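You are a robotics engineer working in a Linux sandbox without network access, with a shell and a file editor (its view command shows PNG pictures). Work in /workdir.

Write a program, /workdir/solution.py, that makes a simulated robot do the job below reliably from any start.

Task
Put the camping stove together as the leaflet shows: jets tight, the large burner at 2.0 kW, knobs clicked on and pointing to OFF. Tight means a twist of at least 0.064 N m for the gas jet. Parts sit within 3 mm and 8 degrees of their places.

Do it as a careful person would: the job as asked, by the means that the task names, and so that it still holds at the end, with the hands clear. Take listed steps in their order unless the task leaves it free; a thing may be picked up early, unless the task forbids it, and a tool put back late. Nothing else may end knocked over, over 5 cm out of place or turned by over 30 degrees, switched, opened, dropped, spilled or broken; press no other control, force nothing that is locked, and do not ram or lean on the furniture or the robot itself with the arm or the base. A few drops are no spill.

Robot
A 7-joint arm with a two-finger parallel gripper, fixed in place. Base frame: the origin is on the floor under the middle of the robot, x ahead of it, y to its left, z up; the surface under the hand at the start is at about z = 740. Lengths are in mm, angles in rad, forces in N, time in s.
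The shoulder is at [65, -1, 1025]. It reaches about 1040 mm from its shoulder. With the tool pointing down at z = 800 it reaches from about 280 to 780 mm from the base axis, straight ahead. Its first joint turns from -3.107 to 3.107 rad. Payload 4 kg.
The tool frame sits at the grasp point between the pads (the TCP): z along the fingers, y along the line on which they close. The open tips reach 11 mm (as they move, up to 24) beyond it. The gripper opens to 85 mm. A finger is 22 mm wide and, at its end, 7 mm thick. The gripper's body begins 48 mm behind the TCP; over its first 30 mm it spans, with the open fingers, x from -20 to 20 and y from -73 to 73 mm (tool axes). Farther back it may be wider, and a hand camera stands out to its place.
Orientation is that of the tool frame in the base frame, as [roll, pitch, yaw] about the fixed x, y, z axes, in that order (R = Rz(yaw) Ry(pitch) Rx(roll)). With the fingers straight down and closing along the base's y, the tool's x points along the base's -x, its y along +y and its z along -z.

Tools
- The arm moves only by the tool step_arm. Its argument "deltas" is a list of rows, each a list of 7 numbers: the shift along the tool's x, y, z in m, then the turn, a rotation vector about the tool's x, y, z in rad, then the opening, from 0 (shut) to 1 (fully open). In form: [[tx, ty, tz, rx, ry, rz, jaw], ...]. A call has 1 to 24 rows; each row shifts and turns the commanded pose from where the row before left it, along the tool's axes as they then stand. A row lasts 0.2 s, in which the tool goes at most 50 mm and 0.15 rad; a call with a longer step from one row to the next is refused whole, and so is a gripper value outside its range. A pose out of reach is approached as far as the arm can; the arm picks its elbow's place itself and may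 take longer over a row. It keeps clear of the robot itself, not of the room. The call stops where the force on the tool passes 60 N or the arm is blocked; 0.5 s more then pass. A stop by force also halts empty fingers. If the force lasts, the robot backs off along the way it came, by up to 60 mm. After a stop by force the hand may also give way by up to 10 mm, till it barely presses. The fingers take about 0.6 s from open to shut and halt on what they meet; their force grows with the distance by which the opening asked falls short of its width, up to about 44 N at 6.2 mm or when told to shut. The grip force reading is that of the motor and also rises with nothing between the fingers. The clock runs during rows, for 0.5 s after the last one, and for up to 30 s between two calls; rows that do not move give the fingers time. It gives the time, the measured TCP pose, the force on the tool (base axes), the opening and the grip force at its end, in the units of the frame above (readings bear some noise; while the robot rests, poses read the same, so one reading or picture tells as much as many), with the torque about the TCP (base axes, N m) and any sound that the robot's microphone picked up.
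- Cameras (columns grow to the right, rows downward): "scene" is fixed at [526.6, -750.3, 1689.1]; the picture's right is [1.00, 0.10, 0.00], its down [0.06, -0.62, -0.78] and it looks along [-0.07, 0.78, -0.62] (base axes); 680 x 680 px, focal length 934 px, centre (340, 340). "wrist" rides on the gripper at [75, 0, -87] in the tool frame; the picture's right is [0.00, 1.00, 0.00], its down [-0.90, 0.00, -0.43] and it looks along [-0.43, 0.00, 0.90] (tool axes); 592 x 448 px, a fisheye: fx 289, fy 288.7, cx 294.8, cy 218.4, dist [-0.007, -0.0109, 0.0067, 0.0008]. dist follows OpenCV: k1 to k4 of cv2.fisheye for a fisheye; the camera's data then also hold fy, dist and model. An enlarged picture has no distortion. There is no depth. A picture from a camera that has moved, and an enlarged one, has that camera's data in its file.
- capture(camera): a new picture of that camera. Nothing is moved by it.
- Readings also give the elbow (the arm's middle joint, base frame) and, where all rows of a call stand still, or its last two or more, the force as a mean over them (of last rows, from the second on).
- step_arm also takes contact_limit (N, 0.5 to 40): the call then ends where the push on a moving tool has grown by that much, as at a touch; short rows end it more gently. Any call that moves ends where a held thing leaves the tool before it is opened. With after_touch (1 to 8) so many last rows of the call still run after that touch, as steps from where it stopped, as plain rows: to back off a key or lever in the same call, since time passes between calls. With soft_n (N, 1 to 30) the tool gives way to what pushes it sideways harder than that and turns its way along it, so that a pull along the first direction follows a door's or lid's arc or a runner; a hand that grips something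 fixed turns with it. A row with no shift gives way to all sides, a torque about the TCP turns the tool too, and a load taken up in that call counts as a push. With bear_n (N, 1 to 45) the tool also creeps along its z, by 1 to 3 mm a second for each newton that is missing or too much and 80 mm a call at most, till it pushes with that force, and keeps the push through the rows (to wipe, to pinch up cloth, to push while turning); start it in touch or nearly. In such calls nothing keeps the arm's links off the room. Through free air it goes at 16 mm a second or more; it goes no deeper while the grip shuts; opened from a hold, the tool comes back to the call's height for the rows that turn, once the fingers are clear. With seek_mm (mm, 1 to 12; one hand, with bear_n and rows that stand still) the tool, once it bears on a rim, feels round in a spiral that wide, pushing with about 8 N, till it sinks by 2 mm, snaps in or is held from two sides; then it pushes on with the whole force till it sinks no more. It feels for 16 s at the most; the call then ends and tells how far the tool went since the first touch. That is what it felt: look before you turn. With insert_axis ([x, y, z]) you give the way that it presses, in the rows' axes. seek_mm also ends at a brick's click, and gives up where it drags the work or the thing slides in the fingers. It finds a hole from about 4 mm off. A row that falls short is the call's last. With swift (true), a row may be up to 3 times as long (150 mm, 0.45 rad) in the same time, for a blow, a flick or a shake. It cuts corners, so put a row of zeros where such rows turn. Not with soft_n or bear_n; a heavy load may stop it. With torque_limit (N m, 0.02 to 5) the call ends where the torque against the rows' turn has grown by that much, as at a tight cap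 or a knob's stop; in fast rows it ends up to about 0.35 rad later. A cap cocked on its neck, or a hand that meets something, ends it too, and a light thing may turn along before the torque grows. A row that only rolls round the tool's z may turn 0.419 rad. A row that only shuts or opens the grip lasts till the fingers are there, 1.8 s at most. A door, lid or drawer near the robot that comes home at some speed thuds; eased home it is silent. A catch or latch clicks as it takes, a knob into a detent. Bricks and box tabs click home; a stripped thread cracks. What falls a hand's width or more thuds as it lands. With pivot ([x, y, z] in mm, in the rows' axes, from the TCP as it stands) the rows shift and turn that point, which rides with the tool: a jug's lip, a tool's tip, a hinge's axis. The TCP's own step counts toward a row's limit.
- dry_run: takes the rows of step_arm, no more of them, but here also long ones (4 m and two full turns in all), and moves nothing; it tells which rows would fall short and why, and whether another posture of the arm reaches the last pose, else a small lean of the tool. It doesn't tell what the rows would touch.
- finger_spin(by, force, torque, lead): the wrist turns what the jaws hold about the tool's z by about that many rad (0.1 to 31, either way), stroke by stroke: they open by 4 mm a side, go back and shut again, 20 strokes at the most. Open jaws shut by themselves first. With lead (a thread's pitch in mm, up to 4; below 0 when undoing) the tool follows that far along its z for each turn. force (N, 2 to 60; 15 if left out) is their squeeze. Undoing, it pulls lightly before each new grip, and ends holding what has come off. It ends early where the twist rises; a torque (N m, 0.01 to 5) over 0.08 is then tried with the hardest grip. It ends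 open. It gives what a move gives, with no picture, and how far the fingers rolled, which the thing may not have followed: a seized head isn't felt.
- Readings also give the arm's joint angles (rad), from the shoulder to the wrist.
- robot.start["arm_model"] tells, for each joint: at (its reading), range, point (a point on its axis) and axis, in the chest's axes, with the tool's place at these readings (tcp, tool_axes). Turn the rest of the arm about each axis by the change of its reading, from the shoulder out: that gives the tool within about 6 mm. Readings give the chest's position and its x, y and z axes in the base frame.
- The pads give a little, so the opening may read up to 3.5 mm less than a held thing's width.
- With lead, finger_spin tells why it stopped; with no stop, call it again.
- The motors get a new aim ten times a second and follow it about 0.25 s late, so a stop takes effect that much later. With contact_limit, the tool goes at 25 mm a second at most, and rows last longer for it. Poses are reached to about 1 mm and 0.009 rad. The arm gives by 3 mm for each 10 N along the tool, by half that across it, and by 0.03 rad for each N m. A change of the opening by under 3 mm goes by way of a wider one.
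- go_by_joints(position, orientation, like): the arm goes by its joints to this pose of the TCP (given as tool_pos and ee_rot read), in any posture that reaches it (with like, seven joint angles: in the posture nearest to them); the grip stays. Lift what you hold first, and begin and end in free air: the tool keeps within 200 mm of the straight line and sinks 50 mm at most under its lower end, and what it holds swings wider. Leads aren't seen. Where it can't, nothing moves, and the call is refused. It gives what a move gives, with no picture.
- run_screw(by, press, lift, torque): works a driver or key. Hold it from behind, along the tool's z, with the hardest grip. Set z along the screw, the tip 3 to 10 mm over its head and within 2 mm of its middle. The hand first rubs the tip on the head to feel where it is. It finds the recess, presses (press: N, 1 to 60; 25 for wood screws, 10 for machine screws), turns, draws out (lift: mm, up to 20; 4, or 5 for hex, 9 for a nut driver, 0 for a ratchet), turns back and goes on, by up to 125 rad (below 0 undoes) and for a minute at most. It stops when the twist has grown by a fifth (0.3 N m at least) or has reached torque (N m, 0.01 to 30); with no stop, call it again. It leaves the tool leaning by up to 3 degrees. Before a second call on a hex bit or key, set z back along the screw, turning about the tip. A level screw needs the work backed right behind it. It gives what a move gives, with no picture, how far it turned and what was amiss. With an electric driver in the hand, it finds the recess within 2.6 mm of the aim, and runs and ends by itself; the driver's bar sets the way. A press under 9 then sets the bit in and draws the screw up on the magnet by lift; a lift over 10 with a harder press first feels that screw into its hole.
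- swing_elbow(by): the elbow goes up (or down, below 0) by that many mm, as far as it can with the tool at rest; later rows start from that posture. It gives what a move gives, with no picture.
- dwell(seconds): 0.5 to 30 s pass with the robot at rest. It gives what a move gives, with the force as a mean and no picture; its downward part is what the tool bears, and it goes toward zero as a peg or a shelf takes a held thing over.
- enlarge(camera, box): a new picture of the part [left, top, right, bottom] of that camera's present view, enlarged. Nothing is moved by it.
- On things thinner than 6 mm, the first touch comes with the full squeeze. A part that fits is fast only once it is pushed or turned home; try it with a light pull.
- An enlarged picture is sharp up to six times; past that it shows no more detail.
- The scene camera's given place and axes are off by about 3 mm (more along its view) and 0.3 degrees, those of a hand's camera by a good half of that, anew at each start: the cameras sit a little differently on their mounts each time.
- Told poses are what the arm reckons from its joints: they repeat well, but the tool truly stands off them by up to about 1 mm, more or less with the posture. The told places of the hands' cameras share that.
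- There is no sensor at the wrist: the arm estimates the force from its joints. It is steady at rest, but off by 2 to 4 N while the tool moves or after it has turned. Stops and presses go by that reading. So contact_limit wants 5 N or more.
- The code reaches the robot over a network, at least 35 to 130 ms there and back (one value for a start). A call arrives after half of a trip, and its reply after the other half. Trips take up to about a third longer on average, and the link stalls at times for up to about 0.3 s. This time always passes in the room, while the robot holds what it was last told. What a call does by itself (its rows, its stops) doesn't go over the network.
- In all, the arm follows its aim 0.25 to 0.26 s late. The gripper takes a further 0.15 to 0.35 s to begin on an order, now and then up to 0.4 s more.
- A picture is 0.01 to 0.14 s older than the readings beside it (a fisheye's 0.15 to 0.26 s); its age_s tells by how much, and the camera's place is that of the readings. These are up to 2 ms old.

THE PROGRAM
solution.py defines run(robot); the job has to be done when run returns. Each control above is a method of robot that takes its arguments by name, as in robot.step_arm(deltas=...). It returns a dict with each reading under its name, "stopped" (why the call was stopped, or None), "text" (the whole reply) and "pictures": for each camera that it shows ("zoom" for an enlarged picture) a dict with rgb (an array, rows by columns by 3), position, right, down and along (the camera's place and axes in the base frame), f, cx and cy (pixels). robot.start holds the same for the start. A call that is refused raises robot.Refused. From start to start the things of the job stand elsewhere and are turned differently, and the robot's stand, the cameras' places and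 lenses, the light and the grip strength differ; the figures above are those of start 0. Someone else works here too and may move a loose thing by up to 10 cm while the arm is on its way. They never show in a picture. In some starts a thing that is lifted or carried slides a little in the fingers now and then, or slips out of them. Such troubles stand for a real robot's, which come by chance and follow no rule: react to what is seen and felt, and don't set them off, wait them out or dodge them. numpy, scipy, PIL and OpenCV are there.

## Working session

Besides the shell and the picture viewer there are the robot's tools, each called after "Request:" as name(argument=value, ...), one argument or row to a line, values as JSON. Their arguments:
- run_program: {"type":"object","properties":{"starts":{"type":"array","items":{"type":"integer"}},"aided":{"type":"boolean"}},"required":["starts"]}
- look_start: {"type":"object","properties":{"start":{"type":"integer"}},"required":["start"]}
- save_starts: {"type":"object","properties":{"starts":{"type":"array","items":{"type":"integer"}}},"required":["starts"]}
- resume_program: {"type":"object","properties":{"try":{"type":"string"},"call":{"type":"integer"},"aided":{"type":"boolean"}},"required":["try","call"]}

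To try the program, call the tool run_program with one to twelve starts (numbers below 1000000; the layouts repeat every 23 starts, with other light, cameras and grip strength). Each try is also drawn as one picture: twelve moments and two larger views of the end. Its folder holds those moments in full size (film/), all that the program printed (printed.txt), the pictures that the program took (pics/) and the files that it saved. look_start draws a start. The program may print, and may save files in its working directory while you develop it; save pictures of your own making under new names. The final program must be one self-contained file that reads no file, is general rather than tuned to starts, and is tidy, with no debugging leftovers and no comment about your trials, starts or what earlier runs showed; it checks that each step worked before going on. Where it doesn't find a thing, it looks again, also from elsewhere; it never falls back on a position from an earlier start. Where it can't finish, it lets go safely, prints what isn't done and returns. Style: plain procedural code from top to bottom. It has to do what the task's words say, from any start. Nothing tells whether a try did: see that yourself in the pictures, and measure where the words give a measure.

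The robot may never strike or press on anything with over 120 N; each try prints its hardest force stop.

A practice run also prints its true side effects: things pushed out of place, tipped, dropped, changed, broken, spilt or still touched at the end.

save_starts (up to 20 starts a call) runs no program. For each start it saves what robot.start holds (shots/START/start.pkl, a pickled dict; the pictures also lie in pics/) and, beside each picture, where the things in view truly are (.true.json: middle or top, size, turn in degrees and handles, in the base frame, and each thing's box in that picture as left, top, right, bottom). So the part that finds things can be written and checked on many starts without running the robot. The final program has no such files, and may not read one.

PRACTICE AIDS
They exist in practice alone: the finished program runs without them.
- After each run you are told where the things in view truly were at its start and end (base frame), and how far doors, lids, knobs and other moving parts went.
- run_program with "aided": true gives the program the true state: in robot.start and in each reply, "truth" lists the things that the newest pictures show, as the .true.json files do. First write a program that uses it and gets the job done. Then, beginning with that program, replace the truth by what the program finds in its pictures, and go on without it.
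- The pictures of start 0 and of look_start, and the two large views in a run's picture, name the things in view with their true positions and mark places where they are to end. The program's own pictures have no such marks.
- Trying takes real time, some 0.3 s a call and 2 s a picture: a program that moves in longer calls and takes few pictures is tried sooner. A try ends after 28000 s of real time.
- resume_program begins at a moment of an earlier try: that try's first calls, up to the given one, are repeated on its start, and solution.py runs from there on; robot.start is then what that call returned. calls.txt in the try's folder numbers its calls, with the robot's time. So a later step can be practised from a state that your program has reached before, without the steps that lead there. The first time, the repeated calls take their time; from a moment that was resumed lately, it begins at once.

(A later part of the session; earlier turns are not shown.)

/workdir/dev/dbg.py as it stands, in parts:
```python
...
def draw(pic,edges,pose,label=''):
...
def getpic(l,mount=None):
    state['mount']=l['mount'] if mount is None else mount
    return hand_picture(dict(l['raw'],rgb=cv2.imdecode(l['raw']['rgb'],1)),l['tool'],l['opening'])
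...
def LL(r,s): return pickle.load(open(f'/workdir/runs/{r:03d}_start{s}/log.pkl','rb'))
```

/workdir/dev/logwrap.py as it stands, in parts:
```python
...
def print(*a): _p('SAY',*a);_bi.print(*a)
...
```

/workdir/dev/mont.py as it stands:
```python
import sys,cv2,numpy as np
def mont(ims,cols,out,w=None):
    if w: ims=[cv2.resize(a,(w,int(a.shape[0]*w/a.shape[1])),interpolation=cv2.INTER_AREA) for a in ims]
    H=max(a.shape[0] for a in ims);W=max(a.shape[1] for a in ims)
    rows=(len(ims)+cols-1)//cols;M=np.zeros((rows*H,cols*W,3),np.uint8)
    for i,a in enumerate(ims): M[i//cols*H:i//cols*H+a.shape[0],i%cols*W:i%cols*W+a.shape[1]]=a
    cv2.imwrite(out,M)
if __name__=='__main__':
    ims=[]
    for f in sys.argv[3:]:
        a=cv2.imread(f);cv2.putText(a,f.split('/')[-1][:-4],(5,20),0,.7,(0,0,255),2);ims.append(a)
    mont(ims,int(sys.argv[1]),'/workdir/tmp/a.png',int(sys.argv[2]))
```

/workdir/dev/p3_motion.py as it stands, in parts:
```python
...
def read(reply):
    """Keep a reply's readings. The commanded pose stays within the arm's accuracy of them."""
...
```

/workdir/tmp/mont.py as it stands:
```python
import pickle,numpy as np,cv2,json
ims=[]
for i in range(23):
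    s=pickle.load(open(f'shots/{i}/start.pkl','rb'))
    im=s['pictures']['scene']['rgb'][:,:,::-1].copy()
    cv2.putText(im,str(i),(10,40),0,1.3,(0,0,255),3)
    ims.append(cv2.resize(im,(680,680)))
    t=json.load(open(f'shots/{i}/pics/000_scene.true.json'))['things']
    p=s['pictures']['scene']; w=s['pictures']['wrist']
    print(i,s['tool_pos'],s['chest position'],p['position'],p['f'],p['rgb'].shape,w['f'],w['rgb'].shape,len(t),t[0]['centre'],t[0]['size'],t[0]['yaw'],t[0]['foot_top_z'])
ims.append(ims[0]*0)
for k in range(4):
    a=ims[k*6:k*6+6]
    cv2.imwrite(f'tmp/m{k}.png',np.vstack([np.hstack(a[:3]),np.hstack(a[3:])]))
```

```bash
cd /workdir; N=45 python3 dev/sum.py 16 | cut -c1-210
```

```text
016_start8 seated 9 worst 1.4 tight 2 snap 0 real time 1498
     jet 1: DROP [ 75. -49.  17.]
     jet 1: FALLEN 23 ([374.0, 393.0, 801.0], 0) at [75.0, -49.0, 7.0] true [((374.0, 393.0, 801.0), 0)]
     tube -1: DROP [-192. -142.   29.]
     tube -1: FALLEN 50 ([142.0, 554.0, 752.0], 89) at [-203.0, -94.0, -42.0] true [((142.0, 555.0, 752.0), 90)]
     tube -1: PLAN None OTHER
     tube -1: PLAN [([1.14, -0.1], [0.1, 0.9, 1.0]), ([0.0, 0.2], [-0.0, 0.4, -0.0])] OTHER
     tube -1: FALLEN 56 ([56.0, 543.0, 752.0], 88) at [-256.0, -164.0, -42.0] true [((55.0, 542.0, 752.0), 90)]
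     tube -1: PLAN None OTHER
     tube -1: PLAN [([1.59, 0.5], [-0.6, 1.0, 2.2]), ([1.02, -0.9], [0.6, 1.9, 0.7])] OTHER
     tube -1: FALLEN 62 ([46.0, 543.0, 753.0], 3) at [-264.0, -171.0, -41.0] true [((45.0, 542.0, 753.0), 0)]
     small crown 1: DROP [ -8. -44.  22.]
     small crown 1: FALLEN 89 ([315.0, 456.0, 802.0], 0) at [-11.0, -45.0, 8.0] true [((315.0, 457.0, 802.0), 0)]
     large cap -1: DROP [-258.   -6.  -39.]
     large cap -1: FALLEN 102 ([166.0, 657.0, 749.0], 1) at [-257.0, -5.0, -45.0] true [((166.0, 657.0, 748.0), 0)]
     small cap 1: DROP [ 98. -11.  56.]
     small cap 1: FALLEN 115 ([431.0, 385.0, 817.0], 60) at [122.0, -15.0, 23.0] true [((430.0, 386.0, 817.0), 61)]
     small cap 1: t 929.1 [414.6, 391.9, 904.0] F [-0.5, 2.5, 1.5] o 53.2 ['out of reach, approached as far as the arm can: row 18 (row 18: joint 6 at its end (1 is at the shoulder); short by 1.0 mm and 0.07 ra
     small cap 1: REFUSED step_arm row 1 steps farther than a row can; nothing moved
     small cap 1: SAY Trying again: row 1 steps farther than a row can; nothing moved.
     small cap 1: REFUSED step_arm row 1 steps farther than a row can; nothing moved
     small cap 1: SAY Trying again: row 1 steps farther than a row can; nothing moved.
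     small cap 1: untwist [-0.073, 0.445, -0.768, 1.449, 0.199, 1.162, 2.827] [0.529, 0.276, -0.014, 1.534, 0.0, 1.33, 0.005]
     small cap 1: FALLEN 119 ([431.0, 386.0, 817.0], 61) at [121.0, -15.0, 23.0] true [((430.0, 386.0, 817.0), 61)]
     small cap 1: t 999.2 [423.5, 382.1, 903.6] F [0.7, 0.5, 2.0] o 53.2 ['out of reach, approached as far as the arm can: row 18 (row 18: joint 6 at its end (1 is at the shoulder); short by 2.0 mm and 0.07 rad
     small cap 1: REFUSED step_arm row 1 steps farther than a row can; nothing moved
     small cap 1: SAY Trying again: row 1 steps farther than a row can; nothing moved.
     small cap 1: REFUSED step_arm row 1 steps farther than a row can; nothing moved
     small cap 1: SAY Trying again: row 1 steps farther than a row can; nothing moved.
     small cap 1: untwist [-0.15, 0.469, -0.85, 1.45, 0.239, 1.168, 2.798] [0.475, 0.278, -0.052, 1.538, 0.012, 1.325, -0.005]
     small cap 1: FALLEN 123 ([431.0, 385.0, 817.0], 61) at [121.0, -15.0, 23.0] true [((430.0, 386.0, 817.0), 61)]
     small cap 1: t 1063.8 [424.4, 383.6, 904.0] F [-0.3, 1.2, 2.6] o 53.2 ['out of reach, approached as far as the arm can: row 18 (row 18: joint 6 at its end (1 is at the shoulder); short by 1.0 mm and 0.07 r
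     small cap 1: REFUSED step_arm row 1 steps farther than a row can; nothing moved
     small cap 1: SAY Trying again: row 1 steps farther than a row can; nothing moved.
     small cap 1: REFUSED step_arm row 1 steps farther than a row can; nothing moved
     small cap 1: SAY Trying again: row 1 steps farther than a row can; nothing moved.
     small cap 1: untwist [-0.093, 0.44, -0.757, 1.456, 0.194, 1.159, 2.82] [0.482, 0.278, -0.047, 1.538, 0.012, 1.325, -0.007]
     small cap 1: FALLEN 127 ([431.0, 385.0, 817.0], 61) at [122.0, -15.0, 23.0] true [((430.0, 386.0, 817.0), 61)]
     small cap 1: t 1131.5 [424.1, 383.5, 903.6] F [-2.2, 2.2, 1.7] o 53.2 ['out of reach, approached as far as the arm can: row 18 (row 18: joint 6 at its end (1 is at the shoulder); short by 1.0 mm and 0.07 r
     small cap 1: REFUSED step_arm row 1 steps farther than a row can; nothing moved
     small cap 1: SAY Trying again: row 1 steps farther than a row can; nothing moved.
     small cap 1: REFUSED step_arm row 1 steps farther than a row can; nothing moved
     small cap 1: SAY Trying again: row 1 steps farther than a row can; nothing moved.
     small cap 1: SAY Stopped: the small cap could not be fitted.
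     small cap 1: SAY Not done: right small cap, left support, right support, left knob, right knob.
016_start14 seated 14 worst 1.7 tight 2 snap 2 real time 1694
     : untwist [-0.599, 0.501, -1.086, 1.412, 0.438, 1.487, 2.672] [0.038, 0.279, -0.038, 1.532, 0.014, 1.332, -0.01]
     jet -1: untwist [0.717, 0.672, 0.766, 1.066, -0.293, 1.431, -0.876] [0.25, 0.276, -0.012, 1.538, 0.002, 1.328, 0.005]
     jet -1: DROP [ -43. -170.    5.]
     jet -1: FALLEN 16 ([335.0, 349.0, 746.0], 1) at [-8.0, -159.0, -47.0] true [((335.0, 348.0, 747.0), 0)]
     jet 1: fit find_standing [23] d [-1.8  0.5  0. ] q 0.28
     jet 1: fit find_standing [23] d [-0.  0.  0.] q 0.28
     jet 1: fit pick [31] d [ 0.2 -0.2  0. ] q 0.52
     jet 1: fit pick [32] d [-0.1  0.2  0. ] q 0.43
     tray 1: DROP [199. -20.  25.]
     tray 1: FALLEN 50 ([597.0, 274.0, 774.0], 32) at [227.0, -21.0, -20.0] true [((597.0, 274.0, 774.0), 31)]
     tube -1: DROP [ -78. -155.   29.]
     tube -1: FALLEN 63 ([275.0, 401.0, 751.0], 90) at [-87.0, -167.0, -43.0] true [((276.0, 401.0, 752.0), 90)]
     tube -1: PLAN None OTHER
     tube -1: PLAN [([-0.71, 0.3], [0.8, 0.3, -1.7]), ([1.03, -0.9], [0.6, 1.9, 0.7])] OTHER
     tube -1: FALLEN 69 ([121.0, 552.0, 753.0], 2) at [-302.0, -173.0, -41.0] true [((122.0, 551.0, 753.0), 180)]
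     large crown -1: t 740.7 [696.2, 246.6, 780.1] F [-1.7, 0.3, -1.0] o 0.0 ['stopped in row 8: the held thing left the tool; the commanded pose is now the measured one']
     large crown -1: SAY Trying again: the large crown slipped.
     large crown -1: FALLEN 89 ([708.0, 244.0, 748.0], 0) at [325.0, 39.0, -46.0] true [((708.0, 243.0, 748.0), 0)]
     large cap -1: DROP [-414.   -6.   15.]
     large cap -1: FALLEN 109 ([149.0, 783.0, 750.0], 2) at [-450.0, 7.0, -44.0] true [((150.0, 783.0, 748.0), 0)]
     large cap -1: fit pick [110] d [ 1.5 -0.4 -0.3] q 0.53
     knob -1: DROP [  92. -136.   29.]
     knob -1: FALLEN 143 ([396.0, 278.0, 757.0], 90) at [85.0, -164.0, -37.0] true [((395.0, 278.0, 757.0), 90)]
     knob -1: PLAN None OTHER
     knob -1: PLAN [([0.31, 0.1], [-0.1, 0.4, 0.4]), ([-1.02, -0.9], [-0.5, 1.6, -0.5])] OTHER
     knob -1: FALLEN 149 ([520.0, 141.0, 750.0], 0) at [270.0, -169.0, -45.0] true [((520.0, 140.0, 750.0), 0)]
     knob 1: fit find_standing [156] d [-0.1  3.2 -0.1] q 0.12
     knob 1: fit find_standing [156] d [-0.3 -0.3 -0. ] q 0.10
016_start16 seated 14 worst 1.8 tight 2 snap 2 real time 1485
     : untwist [2.182, -0.744, 1.459, 1.566, 0.742, 1.649, 2.45] [-0.04, 0.272, 0.017, 1.541, -0.005, 1.323, 0.009]
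     tray -1: DROP [-242.  -75.   17.]
     tray -1: FALLEN 30 ([213.0, 622.0, 749.0], 0) at [-242.0, -75.0, -46.0] true [((213.0, 622.0, 749.0), 0)]
     tube 1: DROP [  6. -98.  29.]
     tube 1: FALLEN 57 ([371.0, 433.0, 806.0], 1) at [4.0, -92.0, 12.0] true [((371.0, 432.0, 807.0), 0)]
     large cap -1: DROP [-364.  -90.  -39.]
     large cap -1: FALLEN 84 ([117.0, 699.0, 748.0], 2) at [-364.0, -90.0, -47.0] true [((117.0, 699.0, 748.0), 0)]
     small cap 1: DROP [ 99. -14.  73.]
     small cap 1: FALLEN 97 ([472.0, 373.0, 805.0], 17) at [117.0, -61.0, 10.0] true [((472.0, 374.0, 805.0), 17)]
     support -1: fit pick [106] d [1.5 0.1 0.4] q 0.54
     support 1: DROP [99. -9. 70.]
     support 1: FALLEN 117 ([495.0, 406.0, 830.0], 1) at [109.0, -22.0, 35.0] true [((495.0, 406.0, 830.0), 1)]
     knob 1: untwist [0.74, 0.73, -0.869, 1.033, 0.538, 1.583, 2.103] [1.091, 0.279, -0.033, 1.532, 0.012, 1.333, -0.005]
016_start11 seated 14 worst 1.9 tight 2 snap 2 real time 1777
     jet 1: DROP [ 78. -23.  29.]
     jet 1: FALLEN 23 ([535.0, 494.0, 802.0], 0) at [79.0, -23.0, 6.0] true [((535.0, 495.0, 801.0), 0)]
     tray -1: DROP [-102.  -18.   55.]
     tray -1: FALLEN 36 ([405.0, 616.0, 818.0], 17) at [-99.0, -27.0, 23.0] true [((405.0, 617.0, 817.0), 17)]
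     tube -1: DROP [-66. -42.  35.]
     tube -1: FALLEN 56 ([423.0, 584.0, 814.0], 26) at [-64.0, -37.0, 19.0] true [((423.0, 585.0, 813.0), 25)]
     small crown 1: DROP [-111.  -63.   36.]
     small crown 1: untwist [1.117, 0.414, 0.063, 1.642, -0.182, 0.326, 0.199] [1.08, 0.272, -0.012, 1.541, 0.007, 1.323, -0.005]
     small crown 1: FALLEN 83 ([367.0, 598.0, 804.0], 1) at [-114.0, -66.0, 8.0] true [((367.0, 599.0, 802.0), 2)]
     support -1: fit measure_stove [108] d [ 0.8  0.9 -0.3] q 0.36
     support 1: DROP [ 78. -10.  30.]
     support 1: FALLEN 117 ([544.0, 504.0, 833.0], 3) at [79.0, -10.0, 38.0] true [((544.0, 504.0, 833.0), 3)]
     knob 1: DROP [  94. -137.   29.]
     knob 1: FALLEN 137 None at [94.0, -138.0, -44.0] true [((386.0, 319.0, 757.0), 90), ((363.0, 558.0, 806.0), 0)]
     knob 1: fit find_standing [139] d [-3.1 -2.4  0. ] q 0.05
     knob 1: fit find_standing [139] d [-0.  -0.1  0. ] q 0.05
     knob 1: fit find_standing [141] d [-1.7 -1.2  0.1] q 0.06
     knob 1: fit find_standing [141] d [-0.   0.   0.1] q 0.06
     knob 1: fit find_standing [148] d [-1.4 -1.4 -0.2] q 0.15
     knob 1: fit find_standing [148] d [-0.1 -0.  -0.1] q 0.18
     knob 1: FALLEN 155 None at [94.0, -138.0, -44.0] true [((386.0, 319.0, 757.0), 90), ((363.0, 558.0, 806.0), 0)]
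     knob 1: FALLEN 158 ([385.0, 318.0, 758.0], 91) at [96.0, -254.0, -38.0] true [((386.0, 319.0, 757.0), 90)]
     knob 1: PLAN None OTHER
     knob 1: PLAN [([0.03, 0.1], [-0.0, 0.4, 0.0]), ([-1.55, -0.9], [-0.8, 1.4, -0.7])] OTHER
     knob 1: t 1195.0 [499.7, 358.6, 920.0] F [0.8, 0.7, -0.8] o 40.3 ['out of reach, approached as far as the arm can: row 12 (row 12: joint 6 at its end (1 is at the shoulder); short by 19.0 mm and 0.14 rad)'
     knob 1: REFUSED step_arm row 1 steps farther than a row can; nothing moved
     knob 1: SAY Trying again: row 1 steps farther than a row can; nothing moved.
     knob 1: t 1196.0 [500.5, 358.1, 923.0] F [-1.0, 0.2, 0.0] o 40.3 ['out of reach, approached as far as the arm can: row 1 (row 1: joint 6 at its end (1 is at the shoulder); short by 18.0 mm and 0.0 rad)']
     knob 1: untwist [0.363, 1.276, -0.63, 0.356, 0.035, 2.049, -0.922] [0.654, 0.279, -0.037, 1.534, 0.014, 1.33, -0.007]
     knob 1: FALLEN 164 ([563.0, 253.0, 752.0], 0) at [268.0, -176.0, -45.0] true [((563.0, 253.0, 750.0), 0)]
016_start21 seated 14 worst 1.9 tight 2 snap 2 real time 2337
     jet -1: untwist [0.876, 0.92, 1.208, 0.778, -0.703, 1.688, -0.925] [0.394, 0.276, -0.023, 1.536, 0.003, 1.328, 0.002]
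     jet -1: DROP [-89. -69.  43.]
     jet -1: FALLEN 16 ([404.0, 557.0, 802.0], 7) at [-42.0, -48.0, 6.0] true [((355.0, 590.0, 801.0), 90)]
     jet -1: fit pick [18] d [-0.   0.1  0. ] q 0.59
     jet -1: SAY Trying again: the jet is stuck.
     jet -1: FALLEN 22 None at [-43.0, -47.0, 10.0] true [((354.0, 589.0, 801.0), 90), ((454.0, 268.0, 747.0), 0)]
     jet 1: fit find_standing [40] d [ 0.1 -2.5  0. ] q 0.29
     jet 1: fit find_standing [40] d [ 0. -0.  0.] q 0.29
     jet 1: FALLEN 43 None at [-88.0, 0.0, 10.0] true [((407.0, 621.0, 807.0), 0), ((354.0, 589.0, 801.0), 90)]
     jet 1: FALLEN 46 None at [201.0, -207.0, -44.0] true [((354.0, 589.0, 801.0), 90), ((407.0, 621.0, 807.0), 0)]
     jet 1: FALLEN 49 ([403.0, 556.0, 801.0], 4) at [-43.0, -47.0, 5.0] true [((354.0, 589.0, 801.0), 90)]
     jet 1: SAY Trying again: the jet is stuck.
     jet 1: FALLEN 55 None at [-44.0, -46.0, 10.0] true [((353.0, 587.0, 801.0), 90), ((405.0, 619.0, 807.0), 0)]
     jet 1: fit find_standing [66] d [-0.1 -2.8  0. ] q 0.28
     jet 1: fit find_standing [66] d [ 0. -0.  0.] q 0.26
     jet 1: FALLEN 69 ([403.0, 553.0, 802.0], 12) at [-41.0, -48.0, 6.0] true [((353.0, 587.0, 801.0), 90)]
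     jet 1: fit pick [71] d [-1.   0.5 -0.1] q 0.56
     jet 1: SAY Trying again: the jet is stuck.
     jet 1: FALLEN 75 ([352.0, 587.0, 802.0], 91) at [-101.0, -61.0, 6.0] true [((353.0, 586.0, 801.0), 90)]
     jet 1: PLAN None OTHER
     jet 1: PLAN [([-2.59, 0.2], [0.1, 1.7, -2.6]), ([2.07, -0.9], [1.1, 1.0, 1.0])] OTHER
     jet 1: DROP [-339. -166.  -22.]
     jet 1: FALLEN 81 ([87.0, 691.0, 749.0], 180) at [-359.0, -180.0, -47.0] true [((87.0, 690.0, 747.0), 180)]
     jet 1: PLAN None OTHER
     jet 1: PLAN [([-1.41, 0.7], [0.7, 1.3, -2.0]), ([2.07, -0.9], [1.1, 1.0, 1.0])] OTHER
     jet 1: FALLEN 87 ([72.0, 716.0, 748.0], 87) at [-387.0, -174.0, -48.0] true [((73.0, 715.0, 747.0), 87)]
     jet 1: PLAN None OTHER
     jet 1: PLAN [([2.07, -0.0], [0.0, 1.4, 2.1]), ([2.07, -0.9], [1.1, 1.0, 1.0])] OTHER
     jet 1: FALLEN 93 ([68.0, 716.0, 748.0], 0) at [-391.0, -176.0, -48.0] true [((69.0, 716.0, 747.0), 0)]
     tray 1: DROP [179. -40.  26.]
     tray 1: FALLEN 113 ([593.0, 367.0, 776.0], 32) at [224.0, -39.0, -20.0] true [((593.0, 366.0, 775.0), 32)]
     tube -1: DROP [-121. -113.   32.]
     tube -1: untwist [0.925, 0.316, -0.314, 1.733, 0.25, 0.459, -0.206] [1.115, 0.276, -0.068, 1.538, 0.021, 1.326, -0.016]
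     tube -1: FALLEN 126 ([300.0, 569.0, 808.0], 0) at [-125.0, -111.0, 12.0] true [((301.0, 568.0, 807.0), 0)]
     support 1: DROP [97. -9. 30.]
     support 1: FALLEN 181 ([524.0, 479.0, 834.0], 5) at [96.0, -12.0, 38.0] true [((525.0, 478.0, 833.0), 4)]
     knob -1: DROP [ -58. -138.   14.]
     knob -1: FALLEN 194 ([287.0, 470.0, 752.0], 179) at [-62.0, -189.0, -45.0] true [((287.0, 469.0, 750.0), 180)]
     knob -1: PLAN None OTHER
     knob -1: PLAN [([1.88, -0.9], [1.1, 1.1, 0.5]), ([1.59, 0.6], [-0.6, 1.3, 2.1])] OTHER
     knob -1: t 1524.7 [300.6, 464.0, 905.0] F [-2.7, -1.0, -3.6] o 45.1 ['out of reach, approached as far as the arm can: row 16 (row 16: joint 6 at its end (1 is at the shoulder); short by 1.0 mm and 0.105 ra
     knob -1: REFUSED step_arm row 1 steps farther than a row can; nothing moved
     knob -1: SAY Trying again: row 1 steps farther than a row can; nothing moved.
     knob -1: t 1525.6 [297.9, 460.9, 918.5] F [-3.7, -1.0, -1.6] o 45.1 ['out of reach, approached as far as the arm can: row 1 (row 1: joint 6 at its end (1 is at the shoulder); short by 21.0 mm and 0.0 rad)'
     knob -1: REFUSED step_arm row 1 steps farther than a row can; nothing moved
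016_start9 seated 11 worst 1.3 tight 2 snap 0 real time 2700
     jet -1: untwist [0.895, 0.654, 0.894, 1.154, -0.335, 1.417, -0.92] [0.353, 0.279, 0.007, 1.534, -0.003, 1.332, 0.009]
     jet -1: fit pick [12] d [-0.1 -0.8  0. ] q 0.58
     tube 1: DROP [224. -68.  15.]
     tube 1: FALLEN 51 ([547.0, 316.0, 752.0], 90) at [218.0, -30.0, -43.0] true [((547.0, 317.0, 752.0), 90)]
     tube 1: PLAN None OTHER
     tube 1: PLAN [([1.76, -0.3], [0.4, 0.9, 1.3]), ([0.0, 0.2], [-0.0, 0.3, 0.0])] OTHER
     tube 1: fit pick [52] d [ 1.7 -2.3  0.7] q 0.50
     tube 1: fit pick [53] d [-2.1  2.1 -0.3] q 0.47
     tube 1: FALLEN 57 ([496.0, 198.0, 752.0], 89) at [267.0, -148.0, -43.0] true [((496.0, 199.0, 752.0), 90)]
     tube 1: PLAN None OTHER
     tube 1: PLAN [([-1.58, 0.4], [0.5, 0.8, -2.2]), ([-1.54, -0.9], [-0.8, 1.3, -0.6])] OTHER
     tube 1: FALLEN 63 ([506.0, 195.0, 753.0], 1) at [276.0, -143.0, -41.0] true [((506.0, 196.0, 753.0), 180)]
     large crown -1: DROP [283. -70.  46.]
     large crown -1: FALLEN 76 ([582.0, 214.0, 748.0], 0) at [316.0, -76.0, -47.0] true [((581.0, 214.0, 748.0), 0)]
     large cap -1: DROP [-168.   70.   37.]
     large cap -1: FALLEN 96 ([358.0, 726.0, 749.0], 178) at [-208.0, 120.0, -45.0] true [((357.0, 727.0, 748.0), 180)]
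     large cap -1: PLAN None OTHER
     large cap -1: PLAN [([0.45, 0.5], [-0.4, 0.6, 0.9]), ([1.55, -0.9], [0.8, 1.7, 1.1])] OTHER
     large cap -1: t 827.0 [247.8, 668.8, 792.4] F [3.2, -1.4, 1.6] o 0.0 ['stopped in row 15: the held thing left the tool; the commanded pose is now the measured one']
     large cap -1: SAY Trying again: the large cap slipped.
     large cap -1: FALLEN 102 ([292.0, 692.0, 747.0], 180) at [-229.0, 48.0, -47.0] true [((292.0, 692.0, 748.0), 180)]
     large cap -1: PLAN None OTHER
     large cap -1: PLAN [([-1.2, 0.7], [0.8, 1.1, -1.8]), ([1.55, -0.9], [0.8, 1.7, 1.1])] OTHER
     large cap -1: FALLEN 108 ([181.0, 667.0, 768.0], 90) at [-289.0, -49.0, -27.0] true [((180.0, 667.0, 767.0), 90)]
     large cap -1: PLAN None OTHER
     large cap -1: PLAN [([1.58, 0.7], [-0.7, 1.5, 2.0]), ([1.56, -0.8], [0.7, 1.6, 1.1])] OTHER
     large cap -1: FALLEN 114 ([179.0, 667.0, 747.0], 0) at [-290.0, -50.0, -47.0] true [((179.0, 667.0, 748.0), 0)]
     support -1: t 1100.3 [231.3, 732.6, 843.8] F [0.0, -0.5, -3.3] o 0.0 ['stopped in row 11: the held thing left the tool; the commanded pose is now the measured one']
     support -1: SAY Trying again: the support slipped.
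     support -1: FALLEN 134 ([214.0, 799.0, 774.0], 0) at [-361.0, 67.0, -20.0] true [((214.0, 800.0, 775.0), 0)]
     support 1: DROP [226.  21.  28.]
     support 1: FALLEN 147 None at [226.0, 21.0, -44.0] true [((599.0, 390.0, 798.0), 40), ((355.0, 558.0, 829.0), 0)]
     support 1: FALLEN 159 None at [226.0, 21.0, -44.0] true [((599.0, 390.0, 798.0), 40), ((355.0, 558.0, 829.0), 0)]
     support 1: FALLEN 162 None at [313.0, 21.0, -44.0] true [((599.0, 390.0, 798.0), 40), ((355.0, 558.0, 829.0), 0)]
     support 1: FALLEN 165 None at [-89.0, -0.0, 10.0] true [((355.0, 558.0, 829.0), 0), ((599.0, 390.0, 798.0), 40)]
     support 1: FALLEN 168 None at [-361.0, 67.0, -44.0] true [((355.0, 558.0, 829.0), 0), ((599.0, 390.0, 798.0), 40)]
     support 1: FALLEN 171 None at [-312.0, 60.0, -44.0] true [((355.0, 558.0, 829.0), 0), ((599.0, 390.0, 798.0), 40)]
     support 1: FALLEN 174 None at [151.0, -57.0, 10.0] true [((599.0, 390.0, 798.0), 40), ((355.0, 558.0, 829.0), 0)]
     support 1: FALLEN 177 None at [303.0, -54.0, -44.0] true [((599.0, 390.0, 798.0), 40), ((355.0, 558.0, 829.0), 0)]
     support 1: FALLEN 180 None at [228.0, -132.0, -44.0] true [((599.0, 390.0, 798.0), 40), ((355.0, 558.0, 829.0), 0)]
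     support 1: FALLEN 183 None at [73.0, 18.0, 10.0] true [((599.0, 390.0, 798.0), 40), ((355.0, 558.0, 829.0), 0)]
     support 1: FALLEN 186 None at [378.0, 23.0, -44.0] true [((599.0, 390.0, 798.0), 40), ((355.0, 558.0, 829.0), 0)]
     support 1: FALLEN 189 None at [76.0, -135.0, -44.0] true [((355.0, 558.0, 829.0), 0), ((599.0, 390.0, 798.0), 40)]
     support 1: FALLEN 192 None at [381.0, -129.0, -44.0] true [((599.0, 390.0, 798.0), 40), ((355.0, 558.0, 829.0), 0)]
     support 1: FALLEN 195 None at [153.0, -210.0, -44.0] true [((599.0, 390.0, 798.0), 40), ((355.0, 558.0, 829.0), 0)]
```

```bash
cd /workdir
cat > tmp/c7.py <<'EOF'
exec(open('dev/dbg.py').read())
ims=[]
for s,n in ((14,31),(9,12),(14,110),(16,106),(9,52),(14,71),(14,72),(14,80)):
    l=LL(16,s)[n]
    if not l['fits']: print(s,n,'no fit');continue
    f=l['fits'][-1];ims.append(draw(getpic(l),f['edges'],f['T'],'%d %d %s %.2f'%(s,n,f['who'],f['q'])))
L=LL(16,21)
for n in (14,15,16): ims.append(getpic(L[n])['rgb'][:,:,::-1])
ims.append(getpic(LL(16,9)[146])['rgb'][:,:,::-1])
mont(ims,4,'tmp/a.png',440)
EOF
python3 tmp/c7.py; grep -A12 "== tube 1" runs/016_start14/dev.txt | grep fit | cut -c1-100
```

```text
      fit find_standing [76] 390.62 266.63 739.94 yaw -0.0 tilt 0.0 d [-0.4 -0.2 -0.2] q 0.92
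      fit find_standing [76] 390.62 266.63 739.86 yaw -0.0 tilt 0.0 d [ 0.   0.  -0.1] q 0.92
      fit pick [77] 390.30 266.53 739.84 yaw -0.0 tilt 0.0 d [-0.3 -0.1 -0. ] q 1.00
      fit pick [78] 390.39 266.58 739.68 yaw -0.0 tilt 0.2 d [ 0.1  0.  -0.2] q 0.96
      fit measure_grip [79] 505.58 379.51 836.48 yaw 3.3 tilt 0.3 d [0.  0.  0.1] q 0.93
      fit measure_grip [79] 505.60 379.53 836.53 yaw 3.3 tilt 0.3 d [0.  0.  0.2] q 0.93
      fit measure_stove [80] 455.77 453.29 794.19 yaw -46.2 tilt 0.0 d [0.6 0.8 0. ] q 0.86
      fit pose_on_seat [81] 516.56 389.75 799.95 yaw 43.8 tilt 0.4 d [-0.1  0.  -0.2] q 0.89
```

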